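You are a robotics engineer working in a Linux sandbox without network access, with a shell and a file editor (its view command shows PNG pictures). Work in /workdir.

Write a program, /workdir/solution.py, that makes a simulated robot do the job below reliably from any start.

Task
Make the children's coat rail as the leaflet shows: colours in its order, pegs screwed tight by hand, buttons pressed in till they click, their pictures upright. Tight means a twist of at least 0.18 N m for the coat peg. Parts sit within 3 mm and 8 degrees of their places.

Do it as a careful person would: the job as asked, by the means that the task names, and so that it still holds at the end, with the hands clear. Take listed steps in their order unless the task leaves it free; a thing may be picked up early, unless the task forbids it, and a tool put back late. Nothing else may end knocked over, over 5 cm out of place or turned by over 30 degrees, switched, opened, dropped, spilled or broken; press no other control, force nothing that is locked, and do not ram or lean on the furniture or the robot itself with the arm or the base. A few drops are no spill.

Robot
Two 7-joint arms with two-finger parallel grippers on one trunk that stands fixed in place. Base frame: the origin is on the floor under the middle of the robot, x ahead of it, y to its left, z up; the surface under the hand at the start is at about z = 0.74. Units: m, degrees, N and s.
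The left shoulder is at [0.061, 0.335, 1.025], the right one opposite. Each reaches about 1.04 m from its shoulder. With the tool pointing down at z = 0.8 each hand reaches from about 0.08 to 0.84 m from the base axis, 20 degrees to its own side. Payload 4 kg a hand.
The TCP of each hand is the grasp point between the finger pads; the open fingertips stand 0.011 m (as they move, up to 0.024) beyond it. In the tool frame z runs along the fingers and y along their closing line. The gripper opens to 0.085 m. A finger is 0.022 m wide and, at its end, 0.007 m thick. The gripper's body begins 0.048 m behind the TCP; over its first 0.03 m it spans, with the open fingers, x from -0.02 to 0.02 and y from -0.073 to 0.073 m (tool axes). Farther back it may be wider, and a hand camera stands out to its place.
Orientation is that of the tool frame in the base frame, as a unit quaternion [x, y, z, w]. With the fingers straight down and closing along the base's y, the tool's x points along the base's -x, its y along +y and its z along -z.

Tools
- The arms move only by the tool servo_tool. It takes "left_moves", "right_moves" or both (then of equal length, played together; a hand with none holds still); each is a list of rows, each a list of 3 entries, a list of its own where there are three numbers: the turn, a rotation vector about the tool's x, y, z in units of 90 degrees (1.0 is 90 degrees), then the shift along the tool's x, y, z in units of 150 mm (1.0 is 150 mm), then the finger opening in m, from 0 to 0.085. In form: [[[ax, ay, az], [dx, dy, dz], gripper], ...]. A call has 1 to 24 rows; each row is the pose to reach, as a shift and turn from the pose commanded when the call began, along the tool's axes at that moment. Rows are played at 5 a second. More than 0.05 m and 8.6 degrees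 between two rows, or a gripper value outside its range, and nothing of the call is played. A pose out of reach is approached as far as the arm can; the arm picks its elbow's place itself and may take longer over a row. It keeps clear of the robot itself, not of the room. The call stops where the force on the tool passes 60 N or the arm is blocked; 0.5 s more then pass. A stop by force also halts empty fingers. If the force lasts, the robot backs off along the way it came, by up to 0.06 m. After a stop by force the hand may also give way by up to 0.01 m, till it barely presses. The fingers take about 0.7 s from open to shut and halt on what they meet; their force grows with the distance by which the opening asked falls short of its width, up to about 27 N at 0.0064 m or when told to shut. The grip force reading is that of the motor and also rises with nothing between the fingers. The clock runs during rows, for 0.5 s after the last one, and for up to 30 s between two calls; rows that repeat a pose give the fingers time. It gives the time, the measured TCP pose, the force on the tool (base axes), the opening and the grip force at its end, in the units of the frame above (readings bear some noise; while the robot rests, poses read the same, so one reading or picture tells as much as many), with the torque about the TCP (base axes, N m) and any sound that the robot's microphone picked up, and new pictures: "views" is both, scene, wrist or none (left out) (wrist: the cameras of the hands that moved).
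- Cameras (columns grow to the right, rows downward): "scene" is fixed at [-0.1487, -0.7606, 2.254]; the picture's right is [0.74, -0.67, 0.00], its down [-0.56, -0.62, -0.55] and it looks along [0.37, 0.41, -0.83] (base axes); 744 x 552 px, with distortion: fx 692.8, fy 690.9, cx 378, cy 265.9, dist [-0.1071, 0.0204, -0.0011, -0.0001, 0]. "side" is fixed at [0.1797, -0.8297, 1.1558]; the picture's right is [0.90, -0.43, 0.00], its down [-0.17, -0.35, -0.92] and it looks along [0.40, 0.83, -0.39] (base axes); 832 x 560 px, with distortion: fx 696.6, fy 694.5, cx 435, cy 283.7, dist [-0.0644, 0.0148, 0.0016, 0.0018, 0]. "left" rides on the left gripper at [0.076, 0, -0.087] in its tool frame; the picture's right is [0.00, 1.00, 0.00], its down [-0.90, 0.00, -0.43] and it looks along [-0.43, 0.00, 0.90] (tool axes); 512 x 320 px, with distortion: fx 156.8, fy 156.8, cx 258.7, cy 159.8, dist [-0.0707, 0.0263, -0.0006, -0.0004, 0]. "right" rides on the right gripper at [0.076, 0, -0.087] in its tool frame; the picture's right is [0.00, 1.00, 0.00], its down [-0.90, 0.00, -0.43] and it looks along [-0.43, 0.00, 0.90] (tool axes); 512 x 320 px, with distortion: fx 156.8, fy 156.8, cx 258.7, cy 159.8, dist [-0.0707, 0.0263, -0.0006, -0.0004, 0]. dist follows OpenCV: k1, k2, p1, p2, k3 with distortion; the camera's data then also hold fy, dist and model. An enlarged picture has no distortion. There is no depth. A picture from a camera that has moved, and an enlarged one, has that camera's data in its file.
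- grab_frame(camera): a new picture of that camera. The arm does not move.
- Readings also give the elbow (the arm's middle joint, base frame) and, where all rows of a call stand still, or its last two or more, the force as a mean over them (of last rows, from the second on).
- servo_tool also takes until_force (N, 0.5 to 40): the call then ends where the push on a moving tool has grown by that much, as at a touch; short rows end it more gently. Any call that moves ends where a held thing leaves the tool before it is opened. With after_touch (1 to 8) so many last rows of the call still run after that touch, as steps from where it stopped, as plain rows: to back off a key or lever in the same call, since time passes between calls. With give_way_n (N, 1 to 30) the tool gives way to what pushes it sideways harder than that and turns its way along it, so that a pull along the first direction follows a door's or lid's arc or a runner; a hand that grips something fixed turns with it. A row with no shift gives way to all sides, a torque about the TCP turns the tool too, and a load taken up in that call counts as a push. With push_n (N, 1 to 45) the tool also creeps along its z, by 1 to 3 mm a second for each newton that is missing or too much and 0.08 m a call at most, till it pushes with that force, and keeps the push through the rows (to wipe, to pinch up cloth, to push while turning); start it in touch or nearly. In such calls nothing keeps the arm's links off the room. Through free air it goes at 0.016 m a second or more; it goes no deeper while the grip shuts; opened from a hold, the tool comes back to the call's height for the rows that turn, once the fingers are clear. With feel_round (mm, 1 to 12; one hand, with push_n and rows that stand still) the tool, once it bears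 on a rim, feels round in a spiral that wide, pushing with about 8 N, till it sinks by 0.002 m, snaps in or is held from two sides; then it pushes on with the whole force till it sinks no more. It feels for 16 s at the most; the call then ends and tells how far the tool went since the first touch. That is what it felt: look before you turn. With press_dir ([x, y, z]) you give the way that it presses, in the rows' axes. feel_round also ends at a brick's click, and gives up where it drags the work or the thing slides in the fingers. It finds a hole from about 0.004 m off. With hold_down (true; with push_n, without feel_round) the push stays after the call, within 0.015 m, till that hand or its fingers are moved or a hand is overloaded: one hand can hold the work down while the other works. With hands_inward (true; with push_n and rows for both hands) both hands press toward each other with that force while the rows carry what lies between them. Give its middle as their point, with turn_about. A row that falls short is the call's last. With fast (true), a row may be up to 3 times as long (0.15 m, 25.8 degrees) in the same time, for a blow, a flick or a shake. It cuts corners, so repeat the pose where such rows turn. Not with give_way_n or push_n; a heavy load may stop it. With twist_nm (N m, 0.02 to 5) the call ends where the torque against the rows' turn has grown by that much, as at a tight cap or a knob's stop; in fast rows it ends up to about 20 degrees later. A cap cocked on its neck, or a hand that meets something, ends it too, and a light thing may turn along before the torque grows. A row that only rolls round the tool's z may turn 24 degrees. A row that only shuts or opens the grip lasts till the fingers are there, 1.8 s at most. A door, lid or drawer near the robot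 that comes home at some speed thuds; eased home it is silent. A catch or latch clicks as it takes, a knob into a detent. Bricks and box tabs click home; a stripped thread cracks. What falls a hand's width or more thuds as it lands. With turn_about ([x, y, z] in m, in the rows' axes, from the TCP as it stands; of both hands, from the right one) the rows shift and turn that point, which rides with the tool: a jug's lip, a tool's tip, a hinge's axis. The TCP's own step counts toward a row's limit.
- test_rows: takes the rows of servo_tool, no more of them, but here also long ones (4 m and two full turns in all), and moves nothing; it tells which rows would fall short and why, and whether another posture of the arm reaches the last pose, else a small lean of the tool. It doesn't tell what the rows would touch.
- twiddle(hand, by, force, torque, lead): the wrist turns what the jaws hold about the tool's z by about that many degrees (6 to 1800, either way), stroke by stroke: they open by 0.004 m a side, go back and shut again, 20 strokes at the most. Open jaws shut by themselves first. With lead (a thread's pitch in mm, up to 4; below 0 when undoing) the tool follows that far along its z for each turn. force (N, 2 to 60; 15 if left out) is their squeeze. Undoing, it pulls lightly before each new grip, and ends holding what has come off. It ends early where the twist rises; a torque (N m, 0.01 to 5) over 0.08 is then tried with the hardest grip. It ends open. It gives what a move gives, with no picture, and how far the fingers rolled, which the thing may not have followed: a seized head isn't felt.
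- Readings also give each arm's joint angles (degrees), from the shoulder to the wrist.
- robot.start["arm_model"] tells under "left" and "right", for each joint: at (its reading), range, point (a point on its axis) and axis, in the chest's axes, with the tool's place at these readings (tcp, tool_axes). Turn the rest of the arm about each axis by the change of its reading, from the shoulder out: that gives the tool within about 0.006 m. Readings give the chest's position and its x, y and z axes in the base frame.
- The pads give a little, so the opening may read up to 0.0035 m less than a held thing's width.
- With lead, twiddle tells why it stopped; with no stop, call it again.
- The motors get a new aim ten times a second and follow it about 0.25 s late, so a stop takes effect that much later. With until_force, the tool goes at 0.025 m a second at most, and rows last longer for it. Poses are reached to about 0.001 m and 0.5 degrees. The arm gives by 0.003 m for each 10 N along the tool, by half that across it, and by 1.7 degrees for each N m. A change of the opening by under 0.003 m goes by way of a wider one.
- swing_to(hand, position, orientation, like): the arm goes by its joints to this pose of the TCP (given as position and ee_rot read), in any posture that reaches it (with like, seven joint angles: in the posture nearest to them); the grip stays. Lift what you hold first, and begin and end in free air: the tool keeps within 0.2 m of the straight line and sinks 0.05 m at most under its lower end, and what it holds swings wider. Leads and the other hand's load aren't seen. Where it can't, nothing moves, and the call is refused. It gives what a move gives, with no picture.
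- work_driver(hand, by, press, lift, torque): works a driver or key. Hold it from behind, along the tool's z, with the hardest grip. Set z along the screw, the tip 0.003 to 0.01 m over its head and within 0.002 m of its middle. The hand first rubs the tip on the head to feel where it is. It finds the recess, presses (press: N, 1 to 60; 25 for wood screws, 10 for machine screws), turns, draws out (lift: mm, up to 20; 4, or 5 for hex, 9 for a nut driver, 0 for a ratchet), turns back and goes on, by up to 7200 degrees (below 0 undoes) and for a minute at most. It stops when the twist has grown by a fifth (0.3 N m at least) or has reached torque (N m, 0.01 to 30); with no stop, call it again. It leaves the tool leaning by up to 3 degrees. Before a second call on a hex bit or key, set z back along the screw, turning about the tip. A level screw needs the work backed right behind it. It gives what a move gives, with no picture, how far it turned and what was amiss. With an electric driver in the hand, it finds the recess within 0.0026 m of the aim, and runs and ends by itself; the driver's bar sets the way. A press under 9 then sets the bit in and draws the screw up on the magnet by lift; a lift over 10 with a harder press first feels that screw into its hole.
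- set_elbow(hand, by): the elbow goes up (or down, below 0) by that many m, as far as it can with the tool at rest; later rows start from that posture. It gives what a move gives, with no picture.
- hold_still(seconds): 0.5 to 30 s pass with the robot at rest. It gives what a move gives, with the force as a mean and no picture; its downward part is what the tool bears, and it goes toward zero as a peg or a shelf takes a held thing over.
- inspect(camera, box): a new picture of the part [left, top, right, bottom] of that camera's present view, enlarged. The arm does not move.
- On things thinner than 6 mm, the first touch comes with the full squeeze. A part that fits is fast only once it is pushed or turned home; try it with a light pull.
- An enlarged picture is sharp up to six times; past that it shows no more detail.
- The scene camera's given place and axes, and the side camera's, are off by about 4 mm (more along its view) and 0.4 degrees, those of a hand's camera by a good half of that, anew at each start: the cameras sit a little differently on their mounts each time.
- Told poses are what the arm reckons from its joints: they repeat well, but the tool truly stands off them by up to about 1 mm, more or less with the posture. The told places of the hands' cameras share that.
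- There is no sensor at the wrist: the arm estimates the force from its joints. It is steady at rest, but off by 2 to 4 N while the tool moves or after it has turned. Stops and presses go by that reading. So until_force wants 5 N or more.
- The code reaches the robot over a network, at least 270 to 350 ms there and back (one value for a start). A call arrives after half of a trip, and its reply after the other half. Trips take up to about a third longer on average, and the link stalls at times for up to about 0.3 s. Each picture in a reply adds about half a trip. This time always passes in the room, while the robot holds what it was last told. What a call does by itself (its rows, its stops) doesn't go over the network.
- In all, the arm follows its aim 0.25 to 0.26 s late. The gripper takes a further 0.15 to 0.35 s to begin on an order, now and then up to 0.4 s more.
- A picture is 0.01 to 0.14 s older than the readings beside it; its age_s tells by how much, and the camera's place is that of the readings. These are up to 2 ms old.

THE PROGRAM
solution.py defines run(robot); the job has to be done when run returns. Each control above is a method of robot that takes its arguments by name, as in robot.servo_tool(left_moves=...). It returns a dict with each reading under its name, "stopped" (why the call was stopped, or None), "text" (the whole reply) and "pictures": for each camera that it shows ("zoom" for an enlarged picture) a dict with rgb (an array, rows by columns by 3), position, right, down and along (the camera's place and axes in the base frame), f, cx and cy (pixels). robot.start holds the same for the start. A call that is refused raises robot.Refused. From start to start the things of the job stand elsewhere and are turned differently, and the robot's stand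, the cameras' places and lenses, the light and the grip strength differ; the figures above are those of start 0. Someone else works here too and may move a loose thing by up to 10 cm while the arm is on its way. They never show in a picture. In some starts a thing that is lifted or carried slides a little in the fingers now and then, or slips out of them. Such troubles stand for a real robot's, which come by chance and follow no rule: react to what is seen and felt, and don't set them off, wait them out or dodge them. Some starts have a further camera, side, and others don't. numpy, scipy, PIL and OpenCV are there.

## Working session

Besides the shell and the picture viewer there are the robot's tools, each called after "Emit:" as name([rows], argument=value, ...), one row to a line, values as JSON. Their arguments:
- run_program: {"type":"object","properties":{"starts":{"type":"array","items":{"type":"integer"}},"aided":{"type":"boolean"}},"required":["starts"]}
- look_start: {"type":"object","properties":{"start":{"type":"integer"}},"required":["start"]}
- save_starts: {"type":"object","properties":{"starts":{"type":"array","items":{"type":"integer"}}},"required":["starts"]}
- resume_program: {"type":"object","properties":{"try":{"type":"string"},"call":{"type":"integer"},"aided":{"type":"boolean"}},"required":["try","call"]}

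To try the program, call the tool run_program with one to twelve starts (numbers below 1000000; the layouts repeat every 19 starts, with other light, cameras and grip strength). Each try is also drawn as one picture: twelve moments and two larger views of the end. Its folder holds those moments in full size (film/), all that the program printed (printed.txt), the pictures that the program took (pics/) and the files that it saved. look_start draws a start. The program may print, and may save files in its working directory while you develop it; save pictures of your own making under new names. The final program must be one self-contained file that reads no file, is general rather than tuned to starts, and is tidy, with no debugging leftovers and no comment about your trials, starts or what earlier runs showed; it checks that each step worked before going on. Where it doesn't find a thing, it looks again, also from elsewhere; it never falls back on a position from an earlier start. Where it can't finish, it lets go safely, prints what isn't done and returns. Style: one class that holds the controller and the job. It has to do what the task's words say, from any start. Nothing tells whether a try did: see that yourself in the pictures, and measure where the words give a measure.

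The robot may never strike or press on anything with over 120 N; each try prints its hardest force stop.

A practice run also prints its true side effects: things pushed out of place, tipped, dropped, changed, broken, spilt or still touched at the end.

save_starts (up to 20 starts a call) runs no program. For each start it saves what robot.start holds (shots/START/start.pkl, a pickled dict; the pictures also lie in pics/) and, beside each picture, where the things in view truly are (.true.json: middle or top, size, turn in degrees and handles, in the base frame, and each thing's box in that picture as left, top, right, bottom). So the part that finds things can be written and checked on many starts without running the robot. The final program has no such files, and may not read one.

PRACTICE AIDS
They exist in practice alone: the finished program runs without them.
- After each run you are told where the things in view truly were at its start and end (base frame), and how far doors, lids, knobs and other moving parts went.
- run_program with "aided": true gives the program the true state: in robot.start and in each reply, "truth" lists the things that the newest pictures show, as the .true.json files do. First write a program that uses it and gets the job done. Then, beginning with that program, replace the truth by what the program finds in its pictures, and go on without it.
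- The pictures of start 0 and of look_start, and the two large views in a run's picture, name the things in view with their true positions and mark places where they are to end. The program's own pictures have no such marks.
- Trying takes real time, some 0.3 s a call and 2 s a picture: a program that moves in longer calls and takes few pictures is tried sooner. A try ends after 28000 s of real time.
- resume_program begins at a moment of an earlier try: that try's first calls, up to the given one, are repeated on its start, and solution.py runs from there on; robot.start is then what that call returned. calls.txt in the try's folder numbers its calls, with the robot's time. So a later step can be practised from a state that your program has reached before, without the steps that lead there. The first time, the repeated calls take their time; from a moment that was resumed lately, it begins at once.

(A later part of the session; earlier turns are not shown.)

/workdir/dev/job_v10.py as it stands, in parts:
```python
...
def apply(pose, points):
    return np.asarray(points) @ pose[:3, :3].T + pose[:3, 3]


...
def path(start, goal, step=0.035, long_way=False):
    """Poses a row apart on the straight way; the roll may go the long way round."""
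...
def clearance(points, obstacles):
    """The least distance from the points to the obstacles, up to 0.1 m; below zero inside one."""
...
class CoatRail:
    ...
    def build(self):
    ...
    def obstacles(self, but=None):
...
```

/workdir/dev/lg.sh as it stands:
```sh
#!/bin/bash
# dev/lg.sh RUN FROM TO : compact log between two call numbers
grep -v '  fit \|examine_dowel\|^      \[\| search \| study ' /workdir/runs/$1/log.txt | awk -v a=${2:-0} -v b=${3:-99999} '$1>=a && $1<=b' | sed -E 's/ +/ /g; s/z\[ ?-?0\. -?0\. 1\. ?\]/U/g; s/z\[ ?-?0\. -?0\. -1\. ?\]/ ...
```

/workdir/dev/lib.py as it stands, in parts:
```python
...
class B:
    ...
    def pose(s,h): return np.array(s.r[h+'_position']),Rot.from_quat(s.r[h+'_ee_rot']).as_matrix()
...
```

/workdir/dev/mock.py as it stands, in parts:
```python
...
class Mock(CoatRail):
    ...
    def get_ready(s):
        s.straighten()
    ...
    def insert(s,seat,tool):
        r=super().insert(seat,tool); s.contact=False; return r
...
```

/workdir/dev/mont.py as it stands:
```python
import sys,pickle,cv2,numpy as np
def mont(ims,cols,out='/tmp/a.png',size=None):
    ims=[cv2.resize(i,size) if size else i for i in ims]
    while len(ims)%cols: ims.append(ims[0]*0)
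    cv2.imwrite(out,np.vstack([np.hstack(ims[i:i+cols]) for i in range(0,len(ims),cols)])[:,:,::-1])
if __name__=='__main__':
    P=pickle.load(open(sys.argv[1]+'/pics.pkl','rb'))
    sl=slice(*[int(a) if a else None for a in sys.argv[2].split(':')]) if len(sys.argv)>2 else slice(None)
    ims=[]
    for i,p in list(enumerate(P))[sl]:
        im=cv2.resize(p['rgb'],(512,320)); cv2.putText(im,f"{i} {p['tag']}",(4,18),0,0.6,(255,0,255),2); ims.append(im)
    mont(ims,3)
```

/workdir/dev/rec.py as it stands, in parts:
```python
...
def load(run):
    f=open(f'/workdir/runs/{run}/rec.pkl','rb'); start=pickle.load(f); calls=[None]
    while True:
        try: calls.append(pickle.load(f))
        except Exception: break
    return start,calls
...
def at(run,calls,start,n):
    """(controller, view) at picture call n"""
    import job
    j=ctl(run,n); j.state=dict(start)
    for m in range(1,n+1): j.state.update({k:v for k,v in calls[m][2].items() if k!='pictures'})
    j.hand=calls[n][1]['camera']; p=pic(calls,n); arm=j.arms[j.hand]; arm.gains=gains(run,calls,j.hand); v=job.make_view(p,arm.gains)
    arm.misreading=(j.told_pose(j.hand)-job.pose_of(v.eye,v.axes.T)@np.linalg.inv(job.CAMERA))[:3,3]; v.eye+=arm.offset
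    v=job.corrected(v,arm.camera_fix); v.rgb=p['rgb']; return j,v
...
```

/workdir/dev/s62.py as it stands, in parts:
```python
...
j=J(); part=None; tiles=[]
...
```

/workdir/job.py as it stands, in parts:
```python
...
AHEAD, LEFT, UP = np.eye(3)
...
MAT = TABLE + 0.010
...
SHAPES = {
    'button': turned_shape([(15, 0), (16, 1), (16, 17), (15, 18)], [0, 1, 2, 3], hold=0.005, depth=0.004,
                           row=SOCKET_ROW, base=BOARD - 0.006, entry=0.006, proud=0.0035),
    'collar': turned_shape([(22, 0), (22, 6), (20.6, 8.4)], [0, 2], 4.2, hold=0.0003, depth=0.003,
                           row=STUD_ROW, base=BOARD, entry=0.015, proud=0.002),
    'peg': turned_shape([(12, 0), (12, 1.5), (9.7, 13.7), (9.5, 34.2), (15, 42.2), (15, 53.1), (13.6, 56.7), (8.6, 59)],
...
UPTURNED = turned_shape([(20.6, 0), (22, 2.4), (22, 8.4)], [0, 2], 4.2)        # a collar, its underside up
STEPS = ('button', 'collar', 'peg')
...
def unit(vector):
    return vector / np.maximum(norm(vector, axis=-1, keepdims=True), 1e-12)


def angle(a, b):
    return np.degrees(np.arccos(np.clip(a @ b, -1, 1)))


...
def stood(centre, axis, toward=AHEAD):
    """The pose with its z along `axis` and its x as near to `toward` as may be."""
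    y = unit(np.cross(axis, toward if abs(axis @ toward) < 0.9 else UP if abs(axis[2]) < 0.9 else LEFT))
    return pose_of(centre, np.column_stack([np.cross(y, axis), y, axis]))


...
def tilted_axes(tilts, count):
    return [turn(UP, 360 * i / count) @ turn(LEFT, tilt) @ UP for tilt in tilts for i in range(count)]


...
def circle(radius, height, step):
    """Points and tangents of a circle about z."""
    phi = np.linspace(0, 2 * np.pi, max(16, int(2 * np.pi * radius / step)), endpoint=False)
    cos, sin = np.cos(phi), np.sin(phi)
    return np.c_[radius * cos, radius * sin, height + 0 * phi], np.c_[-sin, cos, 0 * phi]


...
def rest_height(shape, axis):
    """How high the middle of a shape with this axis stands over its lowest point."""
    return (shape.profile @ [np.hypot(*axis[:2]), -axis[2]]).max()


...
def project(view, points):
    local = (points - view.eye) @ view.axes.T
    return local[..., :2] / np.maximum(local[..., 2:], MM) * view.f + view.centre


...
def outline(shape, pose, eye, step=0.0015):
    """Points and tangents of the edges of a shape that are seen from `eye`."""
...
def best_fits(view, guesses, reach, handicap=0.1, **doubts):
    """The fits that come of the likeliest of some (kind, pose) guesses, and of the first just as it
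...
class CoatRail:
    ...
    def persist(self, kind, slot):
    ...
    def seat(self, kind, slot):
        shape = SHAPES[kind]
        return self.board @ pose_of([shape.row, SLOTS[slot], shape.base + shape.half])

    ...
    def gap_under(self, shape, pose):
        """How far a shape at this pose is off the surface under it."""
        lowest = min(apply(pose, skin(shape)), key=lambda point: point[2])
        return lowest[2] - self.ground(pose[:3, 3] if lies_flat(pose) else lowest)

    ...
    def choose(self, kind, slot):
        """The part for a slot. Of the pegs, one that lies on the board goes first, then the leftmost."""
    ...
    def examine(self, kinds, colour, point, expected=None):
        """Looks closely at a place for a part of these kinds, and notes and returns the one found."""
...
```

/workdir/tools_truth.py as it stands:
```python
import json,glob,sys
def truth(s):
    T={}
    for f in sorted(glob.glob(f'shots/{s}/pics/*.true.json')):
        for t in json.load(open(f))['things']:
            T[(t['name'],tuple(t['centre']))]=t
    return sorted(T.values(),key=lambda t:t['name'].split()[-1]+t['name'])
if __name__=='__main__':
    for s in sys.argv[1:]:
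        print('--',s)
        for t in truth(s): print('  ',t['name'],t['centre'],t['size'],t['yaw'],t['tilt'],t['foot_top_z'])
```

```bash
cd /workdir; time (python3 dev/mock.py 0 1 2 3 4 5 6 7 8 9 > dev/mock_a.log 2>&1 & python3 dev/mock.py 10 11 12 13 14 15 16 17 18 > dev/mock_b.log 2>&1; wait); tail -n 40 dev/mock_a.log dev/mock_b.log | cut -c1-200
```

```text
==> dev/mock_a.log <==
The rail is finished.
## 0 picks 21 calls 270 sim 1248 cpu 23
The rail is finished.
## 1 picks 22 calls 275 sim 1247 cpu 17
The rail is finished.
## 2 picks 22 calls 278 sim 1277 cpu 25
    HIT -0.0039 [ 0.781 -0.206  0.811] traverse take
The rail is finished.
## 3 picks 18 calls 230 sim 1155 cpu 11
The rail is finished.
## 4 picks 19 calls 235 sim 1144 cpu 13
The rail is finished.
## 5 picks 22 calls 270 sim 1228 cpu 13
The rail is finished.
## 6 picks 19 calls 241 sim 1181 cpu 12
The rail is finished.
## 7 picks 22 calls 276 sim 1257 cpu 13
The rail is finished.
## 8 picks 23 calls 294 sim 1302 cpu 15
The rail is finished.
## 9 picks 18 calls 228 sim 1130 cpu 12

==> dev/mock_b.log <==
The rail is finished.
## 10 picks 22 calls 276 sim 1270 cpu 24
The rail is finished.
## 11 picks 23 calls 294 sim 1324 cpu 30
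    pick grecol l  lean9 pitch18 yaw14 7s [0.504 0.255 0.753]
The rail is finished.
## 12 picks 24 calls 299 sim 1309 cpu 22
The rail is finished.
## 13 picks 23 calls 288 sim 1288 cpu 21
The rail is finished.
## 14 picks 19 calls 245 sim 1202 cpu 19
The rail is finished.
## 15 picks 22 calls 278 sim 1264 cpu 22
The rail is finished.
## 16 picks 22 calls 269 sim 1239 cpu 21
The rail is finished.
## 17 picks 20 calls 251 sim 1185 cpu 11
The rail is finished.
## 18 picks 24 calls 303 sim 1332 cpu 17
real	3m7.576s
user	5m38.985s
sys	0m0.191s
```

```bash
cd /workdir; python3 dev/mock.py 2 -v | cut -c1-160; cat > /tmp/hit2.py <<'E'
import sys; sys.path.insert(0,'/workdir/dev')
from mock import *
class M(Mock):
    def ev(s,*a):
        if a[0]=='HIT':
            f=sys._getframe(1); goal=f.f_locals['goal']; cloud=f.f_locals['cloud']
            for o in s.obstacles(s.target):
                c=clearance(apply(goal,cloud),[o])
                if c<0: print('obst',round(c,4),o.pose[:3,3],o.half,o.round, s.held and s.held.kind)
        super().ev(*a)
M(2).build()
E
python3 /tmp/hit2.py
```

```text
The rail is finished.
## 2 picks 22 calls 278 sim 1279 cpu 28
    pick redbut r  lean12 pitch18 yaw-76 1s [ 0.644 -0.374  0.755]
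    pick redbut l  lean0 pitch0 yaw-30 0s [ 0.388 -0.     0.749]
    pick yelbut r  lean0 pitch0 yaw-60 0s [ 0.535 -0.233  0.759]
    pick yelbut l  lean0 pitch0 yaw-180 0s [ 0.388 -0.     0.749]
    pick grebut r  lean0 pitch0 yaw-60 0s [ 0.605 -0.24   0.759]
    pick blubut r  lean33 pitch68 yaw180 3s [ 0.765 -0.264  0.756]
    pick blubut r  lean0 pitch0 yaw-45 0s [ 0.338 -0.     0.749]
    pick purbut r  lean0 pitch0 yaw0 0s [ 0.572 -0.352  0.759]
    pick redcol l  lean0 pitch0 yaw0 1s [0.723 0.387 0.754]
    pick yelcol l  lean0 pitch0 yaw45 1s [0.622 0.381 0.754]
    pick grecol r  lean0 pitch0 yaw-45 1s [0.418 0.153 0.744]
    pick blucol l  lean0 pitch0 yaw45 1s [0.681 0.103 0.754]
    pick purcol l  lean0 pitch0 yaw45 0s [0.632 0.486 0.744]
    pick peg l  lean12 pitch12 yaw0 0s [0.752 0.254 0.779]
    pick peg l  lean0 pitch0 yaw45 1s [0.388 0.    0.769]
    pick peg l  lean12 pitch12 yaw0 1s [0.742 0.168 0.779]
    pick peg r  lean0 pitch0 yaw-45 1s [0.388 0.    0.769]
    pick peg r  lean0 pitch0 yaw-45 1s [ 0.685 -0.073  0.779]
    pick peg r  lean12 pitch12 yaw0 1s [ 0.729 -0.126  0.779]
    pick peg r  lean0 pitch0 yaw-45 1s [ 0.388 -0.     0.769]
    pick peg r  lean18 pitch18 yaw0 1s [ 0.786 -0.206  0.769]
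    HIT -0.0039 [ 0.781 -0.206  0.811] traverse take
    pick peg r  lean0 pitch0 yaw-45 1s [ 0.388 -0.     0.769]
obst -0.0039 [0.92  0.02  0.857] [0.053 0.22  0.18 ] False peg
obst -0.0022 [0.92  0.02  0.857] [0.053 0.22  0.18 ] False peg
The rail is finished.
```

```bash
cd /workdir; cat > dev/t_end.py <<'E'
import sys,io,contextlib; sys.path.insert(0,'/workdir/dev')
from mock import *
def case(n,slot,rel,axis,absolute=False):
    m=Mock(n); m.get_ready()
    for k in STEPS:
        for i in range(5):
            if (k,i)==('peg',slot): break
            p=m.choose(k,i); p.pose=m.seat(k,i); p.loose=False; m.fitted.add((k,i))
    part=m.choose('peg',slot); axis=unit(np.array(axis,float))
    c=np.array(rel) if absolute else apply(m.board,[*rel,0])
    if not absolute: c[2]=MAT+rest_height(SHAPES['peg'],axis)
    part.pose=stood(c,axis); t=time.time()
    m.choose=lambda *a:part
    m.persist('peg',slot)
    print('layout',n,'OK' if ('peg',slot) in m.fitted else 'FAIL','cpu',round(time.time()-t))
    for e in m.events: print('   ',*e)
case(2,3,(0.070,-0.141),(0.07,-0.99,0.07))
case(12,3,(0.070,-0.141),(0.07,-0.99,0.07))
E
python3 dev/t_end.py; grep -n "DROPPED\|TRUTH" runs/021_start24/log.txt | cut -c1-250; grep "examine" runs/021_start24/log.txt | tail -3 | cut -c1-250
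```

```text
layout 2 OK cpu 3
    pick peg r END lean4 pitch90 yaw4 1s [ 0.633 -0.106  0.764]
    pick peg l  lean22 pitch68 yaw90 0s [ 0.388 -0.     0.755]
    pick peg r  lean0 pitch0 yaw-45 0s [0.388 0.    0.77 ]
layout 12 OK cpu 3
    pick peg r END lean4 pitch90 yaw4 1s [ 0.683 -0.106  0.764]
    pick peg l  lean22 pitch68 yaw90 0s [ 0.438 -0.     0.755]
    pick peg l  lean0 pitch0 yaw45 1s [0.438 0.    0.77 ]
469: 477   742.6 DROPPED None peg [0.6736 0.2718 0.9079]
484: 484   744.3 TRUTH [0.724 0.284 0.764] tilt 85 [0.769 0.19  0.779] tilt 0 [ 0.704 -0.032  0.779] tilt 0 [ 0.728 -0.122  0.779] tilt 0 [ 0.743 -0.175  0.779] tilt 0
587: 579  1080.8 DROPPED None peg [0.5486 0.1587 0.9076]
600: 587  1083.9 TRUTH [0.59  0.211 0.804] tilt 0 [0.541 0.172 0.779] tilt 0 [ 0.704 -0.032  0.779] tilt 0 [ 0.728 -0.122  0.779] tilt 0 [ 0.743 -0.175  0.779] tilt 0
663: 643  1328.4 DROPPED None peg [0.5752 0.0164 0.9091]
684: 652  1331.5 TRUTH [0.59  0.211 0.804] tilt 0 [0.59  0.123 0.804] tilt 0 [0.575 0.077 0.78 ] tilt 85 [ 0.728 -0.122  0.779] tilt 0 [ 0.743 -0.175  0.779] tilt 0
 893  1940.5 examine left (peg) None [0.5747 0.0793 0.7782] [None peg <[575.   79.7 778.3] z[0.76 0.64 0.12] b-49.1>] -> [None peg <[575.   79.7 778.3] z[0.76 0.64 0.12] b-49.1>] cpu0.5
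 898  1953.4 examine left (peg) None [0.575  0.0797 0.7783] [None peg <[574.7  79.6 778.5] z[0.76 0.64 0.11] b-49.2>] -> [None peg <[574.7  79.6 778.5] z[0.76 0.64 0.11] b-49.2>] cpu0.6
 900  1956.6 examine left (peg) None [0.5747 0.0796 0.7785] [None peg <[574.8  79.7 778.3] z[0.76 0.64 0.12] b-49.1>] -> [None peg <[574.8  79.7 778.3] z[0.76 0.64 0.12] b-49.1>] cpu0.5
```

```bash
cd /workdir; cat >> dev/t_end.py <<'E'
m=Mock(5); print(m.board[:3,3])
case(5,2,(0.575,0.0797,0.7785),(0.76,0.64,0.12),True)
E
python3 dev/t_end.py | tail -12; (timeout 500 python3 dev/stress.py 0 60 > dev/st_a.log 2>&1 & timeout 500 python3 dev/stress.py 60 120 > dev/st_b.log 2>&1; wait); cat dev/st_a.log dev/st_b.log | wc -l; grep -h "FAIL\|HIT\|LIMIT" dev/st_a.log dev/st_b.log | cut -c1-220
```

```text
    pick peg l  lean22 pitch68 yaw90 0s [ 0.388 -0.     0.755]
    pick peg r  lean0 pitch0 yaw-45 0s [0.388 0.    0.77 ]
layout 12 OK cpu 3
    pick peg r END lean4 pitch90 yaw4 1s [ 0.683 -0.106  0.764]
    pick peg l  lean22 pitch68 yaw90 0s [ 0.438 -0.     0.755]
    pick peg l  lean0 pitch0 yaw45 1s [0.438 0.    0.77 ]
[0.613 0.035 0.   ]
layout 5 OK cpu 3
    pick peg r END lean21 pitch90 yaw-49 1s [0.575 0.08  0.778]
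    HIT -0.0026 [0.582 0.069 0.802] traverse take
    pick peg l  lean45 pitch45 yaw90 0s [ 0.438 -0.     0.755]
    pick peg l  lean0 pitch0 yaw45 0s [0.438 0.    0.77 ]
120
14 OK  L 2 peg 3 push [ 0.172 -0.244  0.779] [0. 0. 1.] picks 2 cpu 2 ('HIT', np.float64(-0.0039), array([ 0.781, -0.206,  0.811]), 'traverse', 'take') 
103 OK  L 10 button 0 drop [ 0.085 -0.317  0.759] [-0. -0. -1.] picks 7 cpu 6 ('LIMIT', array([   2.,   43.,  -49.,  139.,  177.,   27., -133.])) 
```

```bash
cd /workdir; diff job.py dev/job_v10.py && echo same; cat dev/s62.py | head -40; echo ----; cat dev/t_exam.py; echo ---; cat dev/flipmock.py | head -60
```

```text
same
"""Replays the looks at the leaning red button of runs/020_start62 through examine()."""
import sys; sys.path.insert(0,'/workdir/dev')
from flipcheck import *
import job
np.set_printoptions(suppress=True,precision=2,linewidth=200)
run='runs/020_start62'; g=gains_of(run)
true=np.array([0.599,0.222,0.784])
class J(CoatRail):
    def __init__(s):
        s.parts=[]; s.board=pose_of([0.613,0.035,0])
        s.layout=Record(mat=np.array([[-.105,.193],[-.399,.399]]),table=[-.595,.633],leaflet_ends=[-.23,.2],leaflet=s.board@pose_of([.225,0,TABLE],turn(LEFT,LEAFLET_LEAN)))
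    def close_up(s,p,h): return s.v
j=J(); part=None; tiles=[]
_bf=job.best_fits; allf=[]
def bf(*a,**k):
    r=_bf(*a,**k); allf.extend(r); return r
job.best_fits=bf
files=[f for f in sorted(glob.glob(run+'/pics/*_zoom.png')) if int(os.path.basename(f).split('_')[0])>=185]
n=0
for f in files:
    p=load(f); v=Record(eye=np.array(p['position']),axes=np.array([p['right'],p['down'],p['along']]),f=p['f'],centre=np.array([p['cx'],p['cy']]),size=np.array(p['rgb'].shape[1::-1]))
    hh=v.size[1]/2/v.f*((true-v.eye)@v.axes[2])
    if not(0.04<hh<0.06) or norm(project(v,true)-v.size/2)>130: continue
    j.v=make_view(p,g); allf.clear()
    r=j.examine(('button','collar') if part is None else ('button',),'red',true if part is None else part.pose[:3,3],part)
    part=r or part
    top=[]
    for x in sorted(allf,key=lambda x:-x.score):
        if all(abs(x.pose[:3,2]@y.pose[:3,2])<0.99 for y in top): top.append(x)
    print(os.path.basename(f)[:3],'way',unit(v.eye-true),'->',None if r is None else (part.pose[:3,3]*1000,part.pose[:3,2],round(bearing(part.pose[:3,0])),part.sure),'gap %.1f'%(1000*j.gap_under(SHAPES['button'],part.pose)),' | ',[(round(x.score,2),x.pose[:3,2]) for x in top[:2]])
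    im=p['rgb'][...,::-1].copy()
    for q in project(j.v,outline(SHAPES['button'],part.pose,j.v.eye)[0]): cv2.circle(im,(int(round(q[0])),int(round(q[1]))),1,(0,255,0),-1)
    im=cv2.resize(im,(480,300)); cv2.putText(im,os.path.basename(f)[:3],(4,18),0,0.6,(255,255,0),2); tiles.append(im)
    n+=1
    if n>=int(sys.argv[1]): break
while len(tiles)%4: tiles.append(np.zeros_like(tiles[0]))
cv2.imwrite('dev/s62_fit.png',np.vstack([np.hstack(tiles[i:i+4]) for i in range(0,len(tiles),4)][:5]))
----
"""Re-runs examine() on the recorded close-ups and compares with the truth of aided runs."""
import sys,re; sys.path.insert(0,'dev')
from rec import *; from job import *; import job
bf=job.best_fits; last=[0]
def f(*a,**k):
    r=bf(*a,**k); last[0]=max(last[0],r[0].score); return r
job.best_fits=f
S={}
for run in sys.argv[1:]:
    s,c=load(run)
    for l in open(f'runs/{run}/log.txt'):
        m=re.match(r' *(\d+) +\S+ examine (\w+) \((.*?)\) (\w+) \[(.*?)\]',l)
        if not m: continue
        n=int(m[1]); j,v=at(run,c,s,n); j.parts=[]; j.close_up=lambda *a: v; last[0]=0
        point=np.array(m[5].split(),float); colour=None if m[4]=='None' else m[4]; kinds=tuple(m[3].split(','))
        p=j.examine(kinds,colour,point)
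        T=[t for t in c[n][2].get('truth',[]) if t['name'].split()[-1] in kinds and (colour is None or colour in t['name']) and norm(np.array(t['centre'])[:2]-point[:2])<.03]
        if p is None:
            if T: print(run,n,'MISSED',T[0]['name'],round(last[0],2))
            else: S.setdefault('none',[]).append(last[0])
            continue
        if not T: print(run,n,'FALSE',p.kind,p.colour,p.pose[:3,3],round(last[0],2)); continue
        t=T[0]; tilt=angle(p.pose[:3,2],UP); S.setdefault(p.kind,[]).append(last[0])
        if abs(tilt-t['tilt'])>3 or t['tilt']>5 or p.kind not in t['name'] or last[0]<.6: print(run,n,t['name'],p.kind,'tilt',t['tilt'],round(tilt),'score',round(last[0],2),'dist',round(norm(v.eye-point),2))
for k,v in S.items(): print(k,len(v),np.percentile(v,[0,10,50,90,100]).round(2))
---
import sys,io,contextlib,traceback,collections; sys.path.insert(0,'/workdir/dev')
from mock import *
class M(Mock):
    def turn_over(s):
        giver=s.hand
        try: super().turn_over()
        except RuntimeError as e:
            line=[f.line for f in traceback.extract_tb(e.__traceback__) if f.name=='turn_over'][-1]
            s.ev('fail',line[:45],giver,np.degrees(s.joints(s.hand)).round()); raise
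        s.held.upturned=False; s.ev('flip',giver,np.degrees(s.joints(s.hand)).round(),s.held.grip[:3,3])
for n in map(int,sys.argv[1:]):
    m=M(n); m.get_ready()
    for i in range(5):
        p=m.choose('button',i); p.pose=m.seat('button',i); p.loose=False; m.fitted.add(('button',i))
    for p in m.parts: p.upturned=p.kind=='collar'
    with contextlib.redirect_stdout(io.StringIO()):
        for i in range(5): m.persist('collar',i)
    fails=[e for e in m.events if e[0]=='fail']
    print(n,len(m.fitted),''.join(e[1][0] for e in m.events if e[0]=='flip'),'picks',sum(e[0]=='pick' for e in m.events),[e for e in m.events if e[0] in('HIT','LIMIT')][:2],len(fails),fails[:1],flush=True)
```

```bash
cd /workdir; cat > dev/t_sink.py <<'E'
"""Re-runs examine() on recorded collar close-ups; shows where the sink penalty changes the choice."""
import sys,re; sys.path.insert(0,'dev')
from rec import *; from job import *; import job
for run in sys.argv[1:]:
    s,c=load(run); count=0
    for l in open(f'runs/{run}/log.txt'):
        m=re.match(r' *(\d+) +\S+ examine (\w+) \((.*?)\) (\w+) \[(.*?)\]',l)
        if not m or m[4]=='None': continue
        n=int(m[1]); j,v=at(run,c,s,n); j.parts=[]; j.close_up=lambda *a: v
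        point=np.array(m[5].split(),float); kinds=tuple(m[3].split(','))
        def update(part,view,fits,j=j):
            old=max(fits,key=lambda f:f.score); new=max(fits,key=lambda f:f.score-50*max(0,-j.gap_under(f.shape,f.pose)-0.003))
            if old is not new:
                T=[t for t in c[n][2].get('truth',[]) if m[4] in t['name'] and part.kind in t['name']]
                print(run,n,part.kind,m[4],*[f"| {f.score:.2f} {'U' if f.shape is UPTURNED else 'N'} tilt{angle(f.pose[:3,2],UP):.0f} gap{1000*j.gap_under(f.shape,f.pose):.1f} {(f.pose[:3,3]*1000).round()}" for f in (old,new)],'| true',T and (np.round(np.array(T[0]['centre'])*1000),T[0]['tilt']),flush=True)
        j.update=update
        j.examine(kinds,m[4],point); count+=1
    print(run,count,'looks')
E
(timeout 280 python3 dev/t_sink.py 019_start20 019_start24 019_start26 > dev/a.log 2>&1 & timeout 280 python3 dev/t_sink.py 021_start28 021_start21 021_start30 > dev/b.log 2>&1; wait); cat dev/a.log dev/b.log | cut -c1-220; python3 dev/s62.py 8 | cut -c1-200
```

```text
019_start20 23 looks
019_start24 24 looks
019_start26 164 collar red | 0.65 U tilt1 gap-4.0 [ 391. -119.  741.] | 0.64 U tilt2 gap-0.6 [ 390. -120.  744.] | true (array([ 389., -119.,  744.]), 180)
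019_start26 25 looks
021_start28 109 collar blue | 0.77 U tilt30 gap-6.8 [455. 304. 747.] | 0.74 U tilt21 gap-4.1 [455. 304. 747.] | true (array([449., 304., 751.]), 20)
021_start28 337 collar blue | 0.81 U tilt31 gap-6.5 [455. 303. 748.] | 0.77 U tilt19 gap-3.0 [454. 303. 748.] | true (array([449., 304., 751.]), 20)
021_start28 341 collar blue | 0.76 U tilt22 gap-4.0 [455. 303. 748.] | 0.74 U tilt20 gap-3.0 [454. 303. 748.] | true (array([449., 304., 751.]), 20)
021_start28 348 collar blue | 0.82 U tilt31 gap-6.4 [455. 303. 748.] | 0.78 U tilt18 gap-2.9 [454. 303. 748.] | true (array([449., 304., 751.]), 20)
021_start28 353 collar blue | 0.72 U tilt21 gap-3.3 [454. 303. 748.] | 0.72 U tilt20 gap-3.0 [454. 303. 748.] | true (array([449., 304., 751.]), 20)
021_start28 356 collar blue | 0.77 U tilt32 gap-7.0 [455. 303. 748.] | 0.73 U tilt19 gap-2.9 [454. 302. 748.] | true (array([449., 304., 751.]), 20)
021_start28 360 collar blue | 0.83 U tilt29 gap-6.1 [455. 303. 748.] | 0.80 U tilt18 gap-3.0 [454. 303. 747.] | true (array([449., 304., 751.]), 20)
021_start28 367 collar blue | 0.80 U tilt30 gap-6.4 [455. 302. 747.] | 0.79 U tilt18 gap-3.2 [454. 302. 747.] | true (array([449., 304., 751.]), 20)
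021_start28 380 collar blue | 0.76 N tilt31 gap-4.6 [453. 303. 750.] | 0.71 N tilt27 gap-3.2 [453. 303. 750.] | true (array([449., 304., 751.]), 20)
021_start28 49 looks
021_start21 40 looks
021_start30 111 collar green | 0.71 U tilt30 gap-7.7 [510. 254. 746.] | 0.70 N tilt29 gap-0.9 [505. 254. 754.] | true (array([504., 255., 753.]), 25)
021_start30 45 looks
185 way [-0.2  -0.09  0.98] -> (array([596.85, 222.02, 783.86]), array([0.81, 0.33, 0.49]), -42, False) gap -0.0  |  [(np.float64(0.74), array([0.8 , 0.33, 0.49])), (np.float64(0.3), array([0.28, 0.08
190 way [-0.52 -0.41  0.75] -> (array([596.39, 221.94, 783.87]), array([0.8 , 0.33, 0.49]), -42, np.True_) gap 0.0  |  [(np.float64(0.78), array([0.81, 0.34, 0.48])), (np.float64(0.39), array([-0.41, 
199 way [-0.02  0.44  0.9 ] -> (array([597.42, 223.69, 783.86]), array([-0.82, -0.32, -0.48]), -43, np.True_) gap -0.0  |  [(np.float64(0.84), array([0.8 , 0.33, 0.5 ])), (np.float64(0.55), array([-0.
209 way [-0.42 -0.17  0.89] -> (array([596.04, 222.63, 783.87]), array([-0.81, -0.34, -0.49]), -42, np.True_) gap -0.0  |  [(np.float64(0.74), array([0.8 , 0.34, 0.49])), (np.float64(0.32), array([0.3
211 way [-0.57 -0.24  0.79] -> (array([596.61, 221.97, 783.87]), array([-0.8 , -0.33, -0.5 ]), -41, np.True_) gap 0.0  |  [(np.float64(0.72), array([-0.81, -0.33, -0.49])), (np.float64(0.36), array([0
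216 way [-0.04 -0.02  1.  ] -> (array([596.95, 222.35, 783.86]), array([-0.81, -0.33, -0.48]), -42, np.True_) gap -0.0  |  [(np.float64(0.79), array([-0.8 , -0.33, -0.49])), (np.float64(0.47), array([
221 way [-0.04 -0.02  1.  ] -> (array([596.95, 222.33, 783.86]), array([-0.81, -0.33, -0.48]), -42, np.True_) gap -0.0  |  [(np.float64(0.79), array([-0.8 , -0.33, -0.49])), (np.float64(0.48), array([
224 way [-0.43 -0.17  0.89] -> (array([596.46, 221.67, 783.86]), array([-0.8 , -0.34, -0.49]), -42, np.True_) gap -0.0  |  [(np.float64(0.74), array([-0.8 , -0.34, -0.49])), (np.float64(0.31), array([
```

```bash
cd /workdir; cat > /tmp/v28.py <<'E'
import sys,re; sys.path.insert(0,'dev')
from rec import *; from job import *; import job
run='021_start28'; s,c=load(run); ims=[]
for n in (109,337,341,353,380,382):
    if c[n][0]!='inspect': continue
    j,v=at(run,c,s,n); T=[t for t in c[n][2].get('truth',[]) if 'blue' in t['name'] and 'collar' in t['name']][0]
    point=np.array(T['centre'])
    g=[('collar',stood(point,a)) for a in [UP]+tilted_axes((20,30),12)]
    fits=best_fits(v,g,0.014,handicap=0)
    N=[f for f in fits if f.shape is not UPTURNED][0]; U=[f for f in fits if f.shape is UPTURNED][0]
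    print(n,'eye',v.eye,'true',point,T['tilt'],{k:T[k] for k in T if k not in('box','name','centre')},'\n   N',round(N.score,2),N.pose[:3,3],N.pose[:3,2],'U',round(U.score,2),U.pose[:3,3],U.pose[:3,2])
    k=1.5; im=cv2.resize(v.rgb,None,fx=k,fy=k,interpolation=cv2.INTER_CUBIC)
    for f,col in ((N,(255,0,0)),(U,(0,255,0))):
        for p in (project(v,outline(f.shape,f.pose,v.eye,.002)[0])+.5)*k-.5: cv2.circle(im,(int(round(p[0])),int(round(p[1]))),0,col,1)
    ims.append(im)
mont(ims,2)
E
python3 /tmp/v28.py; W=200 dev/lg.sh 021_start28 330 395 | head -50
```

```text
109 eye [0.302  0.2724 1.0638] true [0.449 0.304 0.751] 20 {'size': [0.044, 0.044, 0.008], 'yaw': 11.0, 'tilt': 20, 'foot_top_z': [0.738, 0.764]} 
   N 0.67 [0.4541 0.3034 0.7493] [-0.4894 -0.0041  0.872 ] U 0.87 [0.4555 0.3036 0.7468] [-0.486  -0.1097  0.8671]
337 eye [0.3548 0.2991 0.9597] true [0.449 0.304 0.751] 20 {'size': [0.044, 0.044, 0.008], 'yaw': 11.0, 'tilt': 20, 'foot_top_z': [0.738, 0.764]} 
   N 0.67 [0.4513 0.3028 0.7529] [-0.4408  0.0794  0.8941] U 0.91 [0.4546 0.3028 0.7476] [-0.51   -0.0054  0.8601]
341 eye [0.3439 0.3042 0.957 ] true [0.449 0.304 0.751] 20 {'size': [0.044, 0.044, 0.008], 'yaw': 11.0, 'tilt': 20, 'foot_top_z': [0.738, 0.764]} 
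   N 0.68 [0.4516 0.3029 0.7524] [-0.4542  0.1034  0.8849] U 0.85 [0.4543 0.3027 0.7479] [-0.349   0.0211  0.9369]
353 eye [0.344  0.3079 0.9575] true [0.449 0.304 0.751] 20 {'size': [0.044, 0.044, 0.008], 'yaw': 11.0, 'tilt': 20, 'foot_top_z': [0.738, 0.764]} 
   N 0.68 [0.4516 0.3028 0.7526] [-0.4611  0.1065  0.8809] U 0.82 [0.4543 0.3025 0.7479] [-0.3471  0.0412  0.9369]
380 eye [0.3403 0.2815 0.9523] true [0.449 0.304 0.751] 20 {'size': [0.044, 0.044, 0.008], 'yaw': 11.0, 'tilt': 20, 'foot_top_z': [0.738, 0.764]} 
   N 0.74 [0.4534 0.3031 0.75  ] [-0.4879  0.0167  0.8727] U 0.86 [0.4545 0.3032 0.7477] [-0.3862 -0.0549  0.9208]
382 eye [0.3613 0.2613 0.8734] true [0.449 0.304 0.751] 20 {'size': [0.044, 0.044, 0.008], 'yaw': 11.0, 'tilt': 20, 'foot_top_z': [0.738, 0.764]} 
   N 0.78 [0.451  0.3025 0.7529] [-0.3718  0.012   0.9282] U 0.69 [0.4544 0.3032 0.7476] [-0.4531 -0.1485  0.879 ]
 330 514.1 check_seated right . <[542.3 33.9 770.2] U b-0.0> -> None
 330 514.1 mount right collar 2 -> None cpu1.6
 330 514.1 === MOUNT collar 3
 331 519.0 rest right -> None [-16. -1. -2. 121. -0. 60. 149.]
 333 522.0 examine left (collar) blue [0.4515 0.3028 0.7538] . -> [blue collar <[452.2 303.3 752. ] z[-0.37 -0.01 0.93] b1.6>]
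 333 522.0 plan_pick left . <[542. -54. 770.2] U b-0.0> rec -> {hand=left tool=<[443.7 303. 771.8] z[ 0.08 -0.08 -0.99] b-164.7> direct=False cost=12.0459 manner=rec} cpu6.4
 337 531.9 examine left (collar) blue [0.4522 0.3033 0.752 ] . -> [blue collar <[450.6 302.8 754.2] z[-0.52 -0. 0.86] b1.8>]
 337 531.9 close_in left . {hand=left tool=<[443.7 303. 771.8] z[ 0.08 -0.08 -0.99] b-164.7> direct=False cost=12.0459 manner=rec} -> False cpu1.1
 337 531.9 plan_pick left . <[542. -54. 770.2] U b-0.0> rec -> {hand=left tool=<[441. 302.7 773.9] z[ 0.12 0. -0.99] b-179.7> direct=False cost=12.3684 manner=rec} cpu8.5
 341 545.1 examine left (collar) blue [0.4506 0.3028 0.7542] . -> [blue collar <[450.2 302.9 754.7] z[-0.55 0.02 0.83] b1.8>]
 343 549.5 examine left (collar) blue [0.4502 0.3029 0.7547] . -> [blue collar <[451.6 302.7 752. ] z[-0.37 0.01 0.93] b1.6>]
 343 549.5 close_in left . {hand=left tool=<[441. 302.7 773.9] z[ 0.12 0. -0.99] b-179.7> direct=False cost=12.3684 manner=rec} -> False cpu1.4
 343 549.5 plan_pick left . <[542. -54. 770.2] U b-0.0> rec -> {hand=left tool=<[443.1 302.9 771.8] z[ 0.08 -0.08 -0.99] b-167.4> direct=False cost=12.0668 manner=rec} cpu6.2
 348 559.7 examine left (collar) blue [0.4516 0.3027 0.752 ] . -> [blue collar <[450.8 302.7 754.1] z[-0.51 0.02 0.86] b1.9>]
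 348 559.7 close_in left . {hand=left tool=<[443.1 302.9 771.8] z[ 0.08 -0.08 -0.99] b-167.4> direct=False cost=12.0668 manner=rec} -> False cpu1.2
 349 559.7 * set_elbow None None [-18. 21. -22. 118. 5. 38. 162.] [0.4325 0.3127 0.8803] 0.0585
 349 564.3 plan_pick left . <[542. -54. 770.2] U b-0.0> rec -> {hand=left tool=<[441.2 303. 773.9] z[ 0.12 -0. -0.99] b178.3> direct=False cost=12.3758 manner=rec} cpu7.3
 353 573.2 examine left (collar) blue [0.4508 0.3027 0.7541] . -> [blue collar <[452.6 302.9 750.7] z[-0.31 0.03 0.95] b1.3>]
 353 573.2 close_in left . {hand=left tool=<[441.2 303. 773.9] z[ 0.12 -0. -0.99] b178.3> direct=False cost=12.3758 manner=rec} -> False cpu1.0
 353 573.2 plan_pick left . <[542. -54. 770.2] U b-0.0> rec -> {hand=left tool=<[443.7 302.4 770. ] z[ 0.12 -0.12 -0.99] b-156.5> direct=False cost=11.9019 manner=rec} cpu2.0
 356 579.7 examine left (collar) blue [0.4526 0.3029 0.7507] . -> [blue collar <[450.4 302.5 754.5] z[-0.53 -0.01 0.85] b1.3>]
 356 579.7 close_in left . {hand=left tool=<[443.7 302.4 770. ] z[ 0.12 -0.12 -0.99] b-156.5> direct=False cost=11.9019 manner=rec} -> False
 356 579.7 plan_pick left . <[542. -54. 770.2] U b-0.0> rec -> {hand=left tool=<[442.4 302.4 775.3] z[ 0.04 0. -1. ] b-178.7> direct=False cost=12.4003 manner=rec} cpu8.1
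 360 591.7 examine left (collar) blue [0.4504 0.3025 0.7545] . -> [blue collar <[451.3 302.6 753.7] z[-0.49 0.01 0.87] b1.2>]
 362 596.2 examine left (collar) blue [0.4513 0.3026 0.7537] . -> [blue collar <[451.5 303. 751.6] z[-0.36 0.06 0.93] b0.6>]
 362 596.2 close_in left . {hand=left tool=<[442.4 302.4 775.3] z[ 0.04 0. -1. ] b-178.7> direct=False cost=12.4003 manner=rec} -> False cpu1.4
 362 596.2 mount RAISED found no way to grasp it
 363 599.2 recover left -> None
 363 599.2 === MOUNT collar 3
 363 599.2 plan_pick left . <[542. -54. 770.2] U b-0.0> rec -> {hand=left tool=<[443.4 304.4 771.6] z[ 0.05 -0.09 -0.99] b-175.8> direct=False cost=12.1040 manner=rec} cpu3.0
 367 603.5 examine left (collar) blue [0.4515 0.303 0.7516] . -> [blue collar <[451.1 302.3 753.9] z[-0.5 0.08 0.86] b1.5>]
 367 603.5 close_in left . {hand=left tool=<[443.4 304.4 771.6] z[ 0.05 -0.09 -0.99] b-175.8> direct=False cost=12.1040 manner=rec} -> False
 368 603.5 * set_elbow None None [-17. 22. -20. 116. 4. 40. 172.] [0.4359 0.3147 0.88 ] 0.0585
 368 607.9 plan_pick left . <[542. -54. 770.2] U b-0.0> rec -> {hand=left tool=<[438.2 304.4 770.6] z[ 0.31 -0.05 -0.95] b170.7> direct=False cost=12.4137 manner=rec} cpu9.7
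 374 630.8 examine left (collar) blue [0.4511 0.3023 0.7539] . -> [blue collar <[451.7 303. 752.4] z[-0.38 0. 0.92] b1.4>]
 374 630.8 close_in left . {hand=left tool=<[438.2 304.4 770.6] z[ 0.31 -0.05 -0.95] b170.7> direct=False cost=12.4137 manner=rec} -> False cpu1.4
 375 630.8 * set_elbow None None [ 45. 15. 54. 139. -52. 21. -118.] [0.4011 0.3111 0.8749] 0.0585
 375 635.5 plan_pick left . <[542. -54. 770.2] U b-0.0> rec -> {hand=left tool=<[441.9 301.1 771.1] z[ 0.23 -0.15 -0.96] b-136.6> direct=False cost=11.9867 manner=rec} cpu6.9
 380 645.1 examine left (collar) blue [0.4517 0.303 0.7524] . -> [blue collar <[452. 303.3 751.8] z[-0.37 -0.05 0.93] b1.4>]
 382 650.6 examine left (collar) blue [0.452 0.3033 0.7518] . -> [blue collar <[451.8 302.8 752. ] z[-0.39 0. 0.92] b1.4>] cpu1.0
 382 650.6 close_in left . {hand=left tool=<[441.9 301.1 771.1] z[ 0.23 -0.15 -0.96] b-136.6> direct=False cost=11.9867 manner=rec} -> True cpu2.2
 383 655.0 approach left <[435.6 304.8 795.6] z[ 0.24 -0.15 -0.96] b-136.6> <[441.8 300.9 770.7] z[ 0.24 -0.15 -0.96] b-136.6> -> False <[441.9 301.7 771. ] z[ 0.24 -0.14 -0.96] b-136.4> (0.1000,-1.70
 384 657.2 close_on left . <[451.8 302.8 752. ] z[-0.39 0. 0.92] b1.4> <[441.8 300.9 770.7] z[ 0.24 -0.15 -0.96] b-136.6> -> None <[441.8 301. 770.6] z[ 0.24 -0.14 -0.96] b-136.4> 0.0440 [-0.7 -1.9 0.
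 386 658.9 measure_grip left -> None <[-7.7 0. 19.9] z[ 0.2 0. -0.98] b-136.1>
 392 676.8 measure_grip left -> None <[-8.2 -0.2 20.6] z[ 0.19 0. -0.98] b-136.2>
 393 681.1 approach left <[388.7 -2.3 764.2] z[-0.14 -0.14 -0.98] b-135.2> -> False <[388.9 -1.8 766.2] z[-0.14 -0.14 -0.98] b-135.2> (-0.4000,1.7000,3.4000)
 395 684.8 set_down left -> None
```

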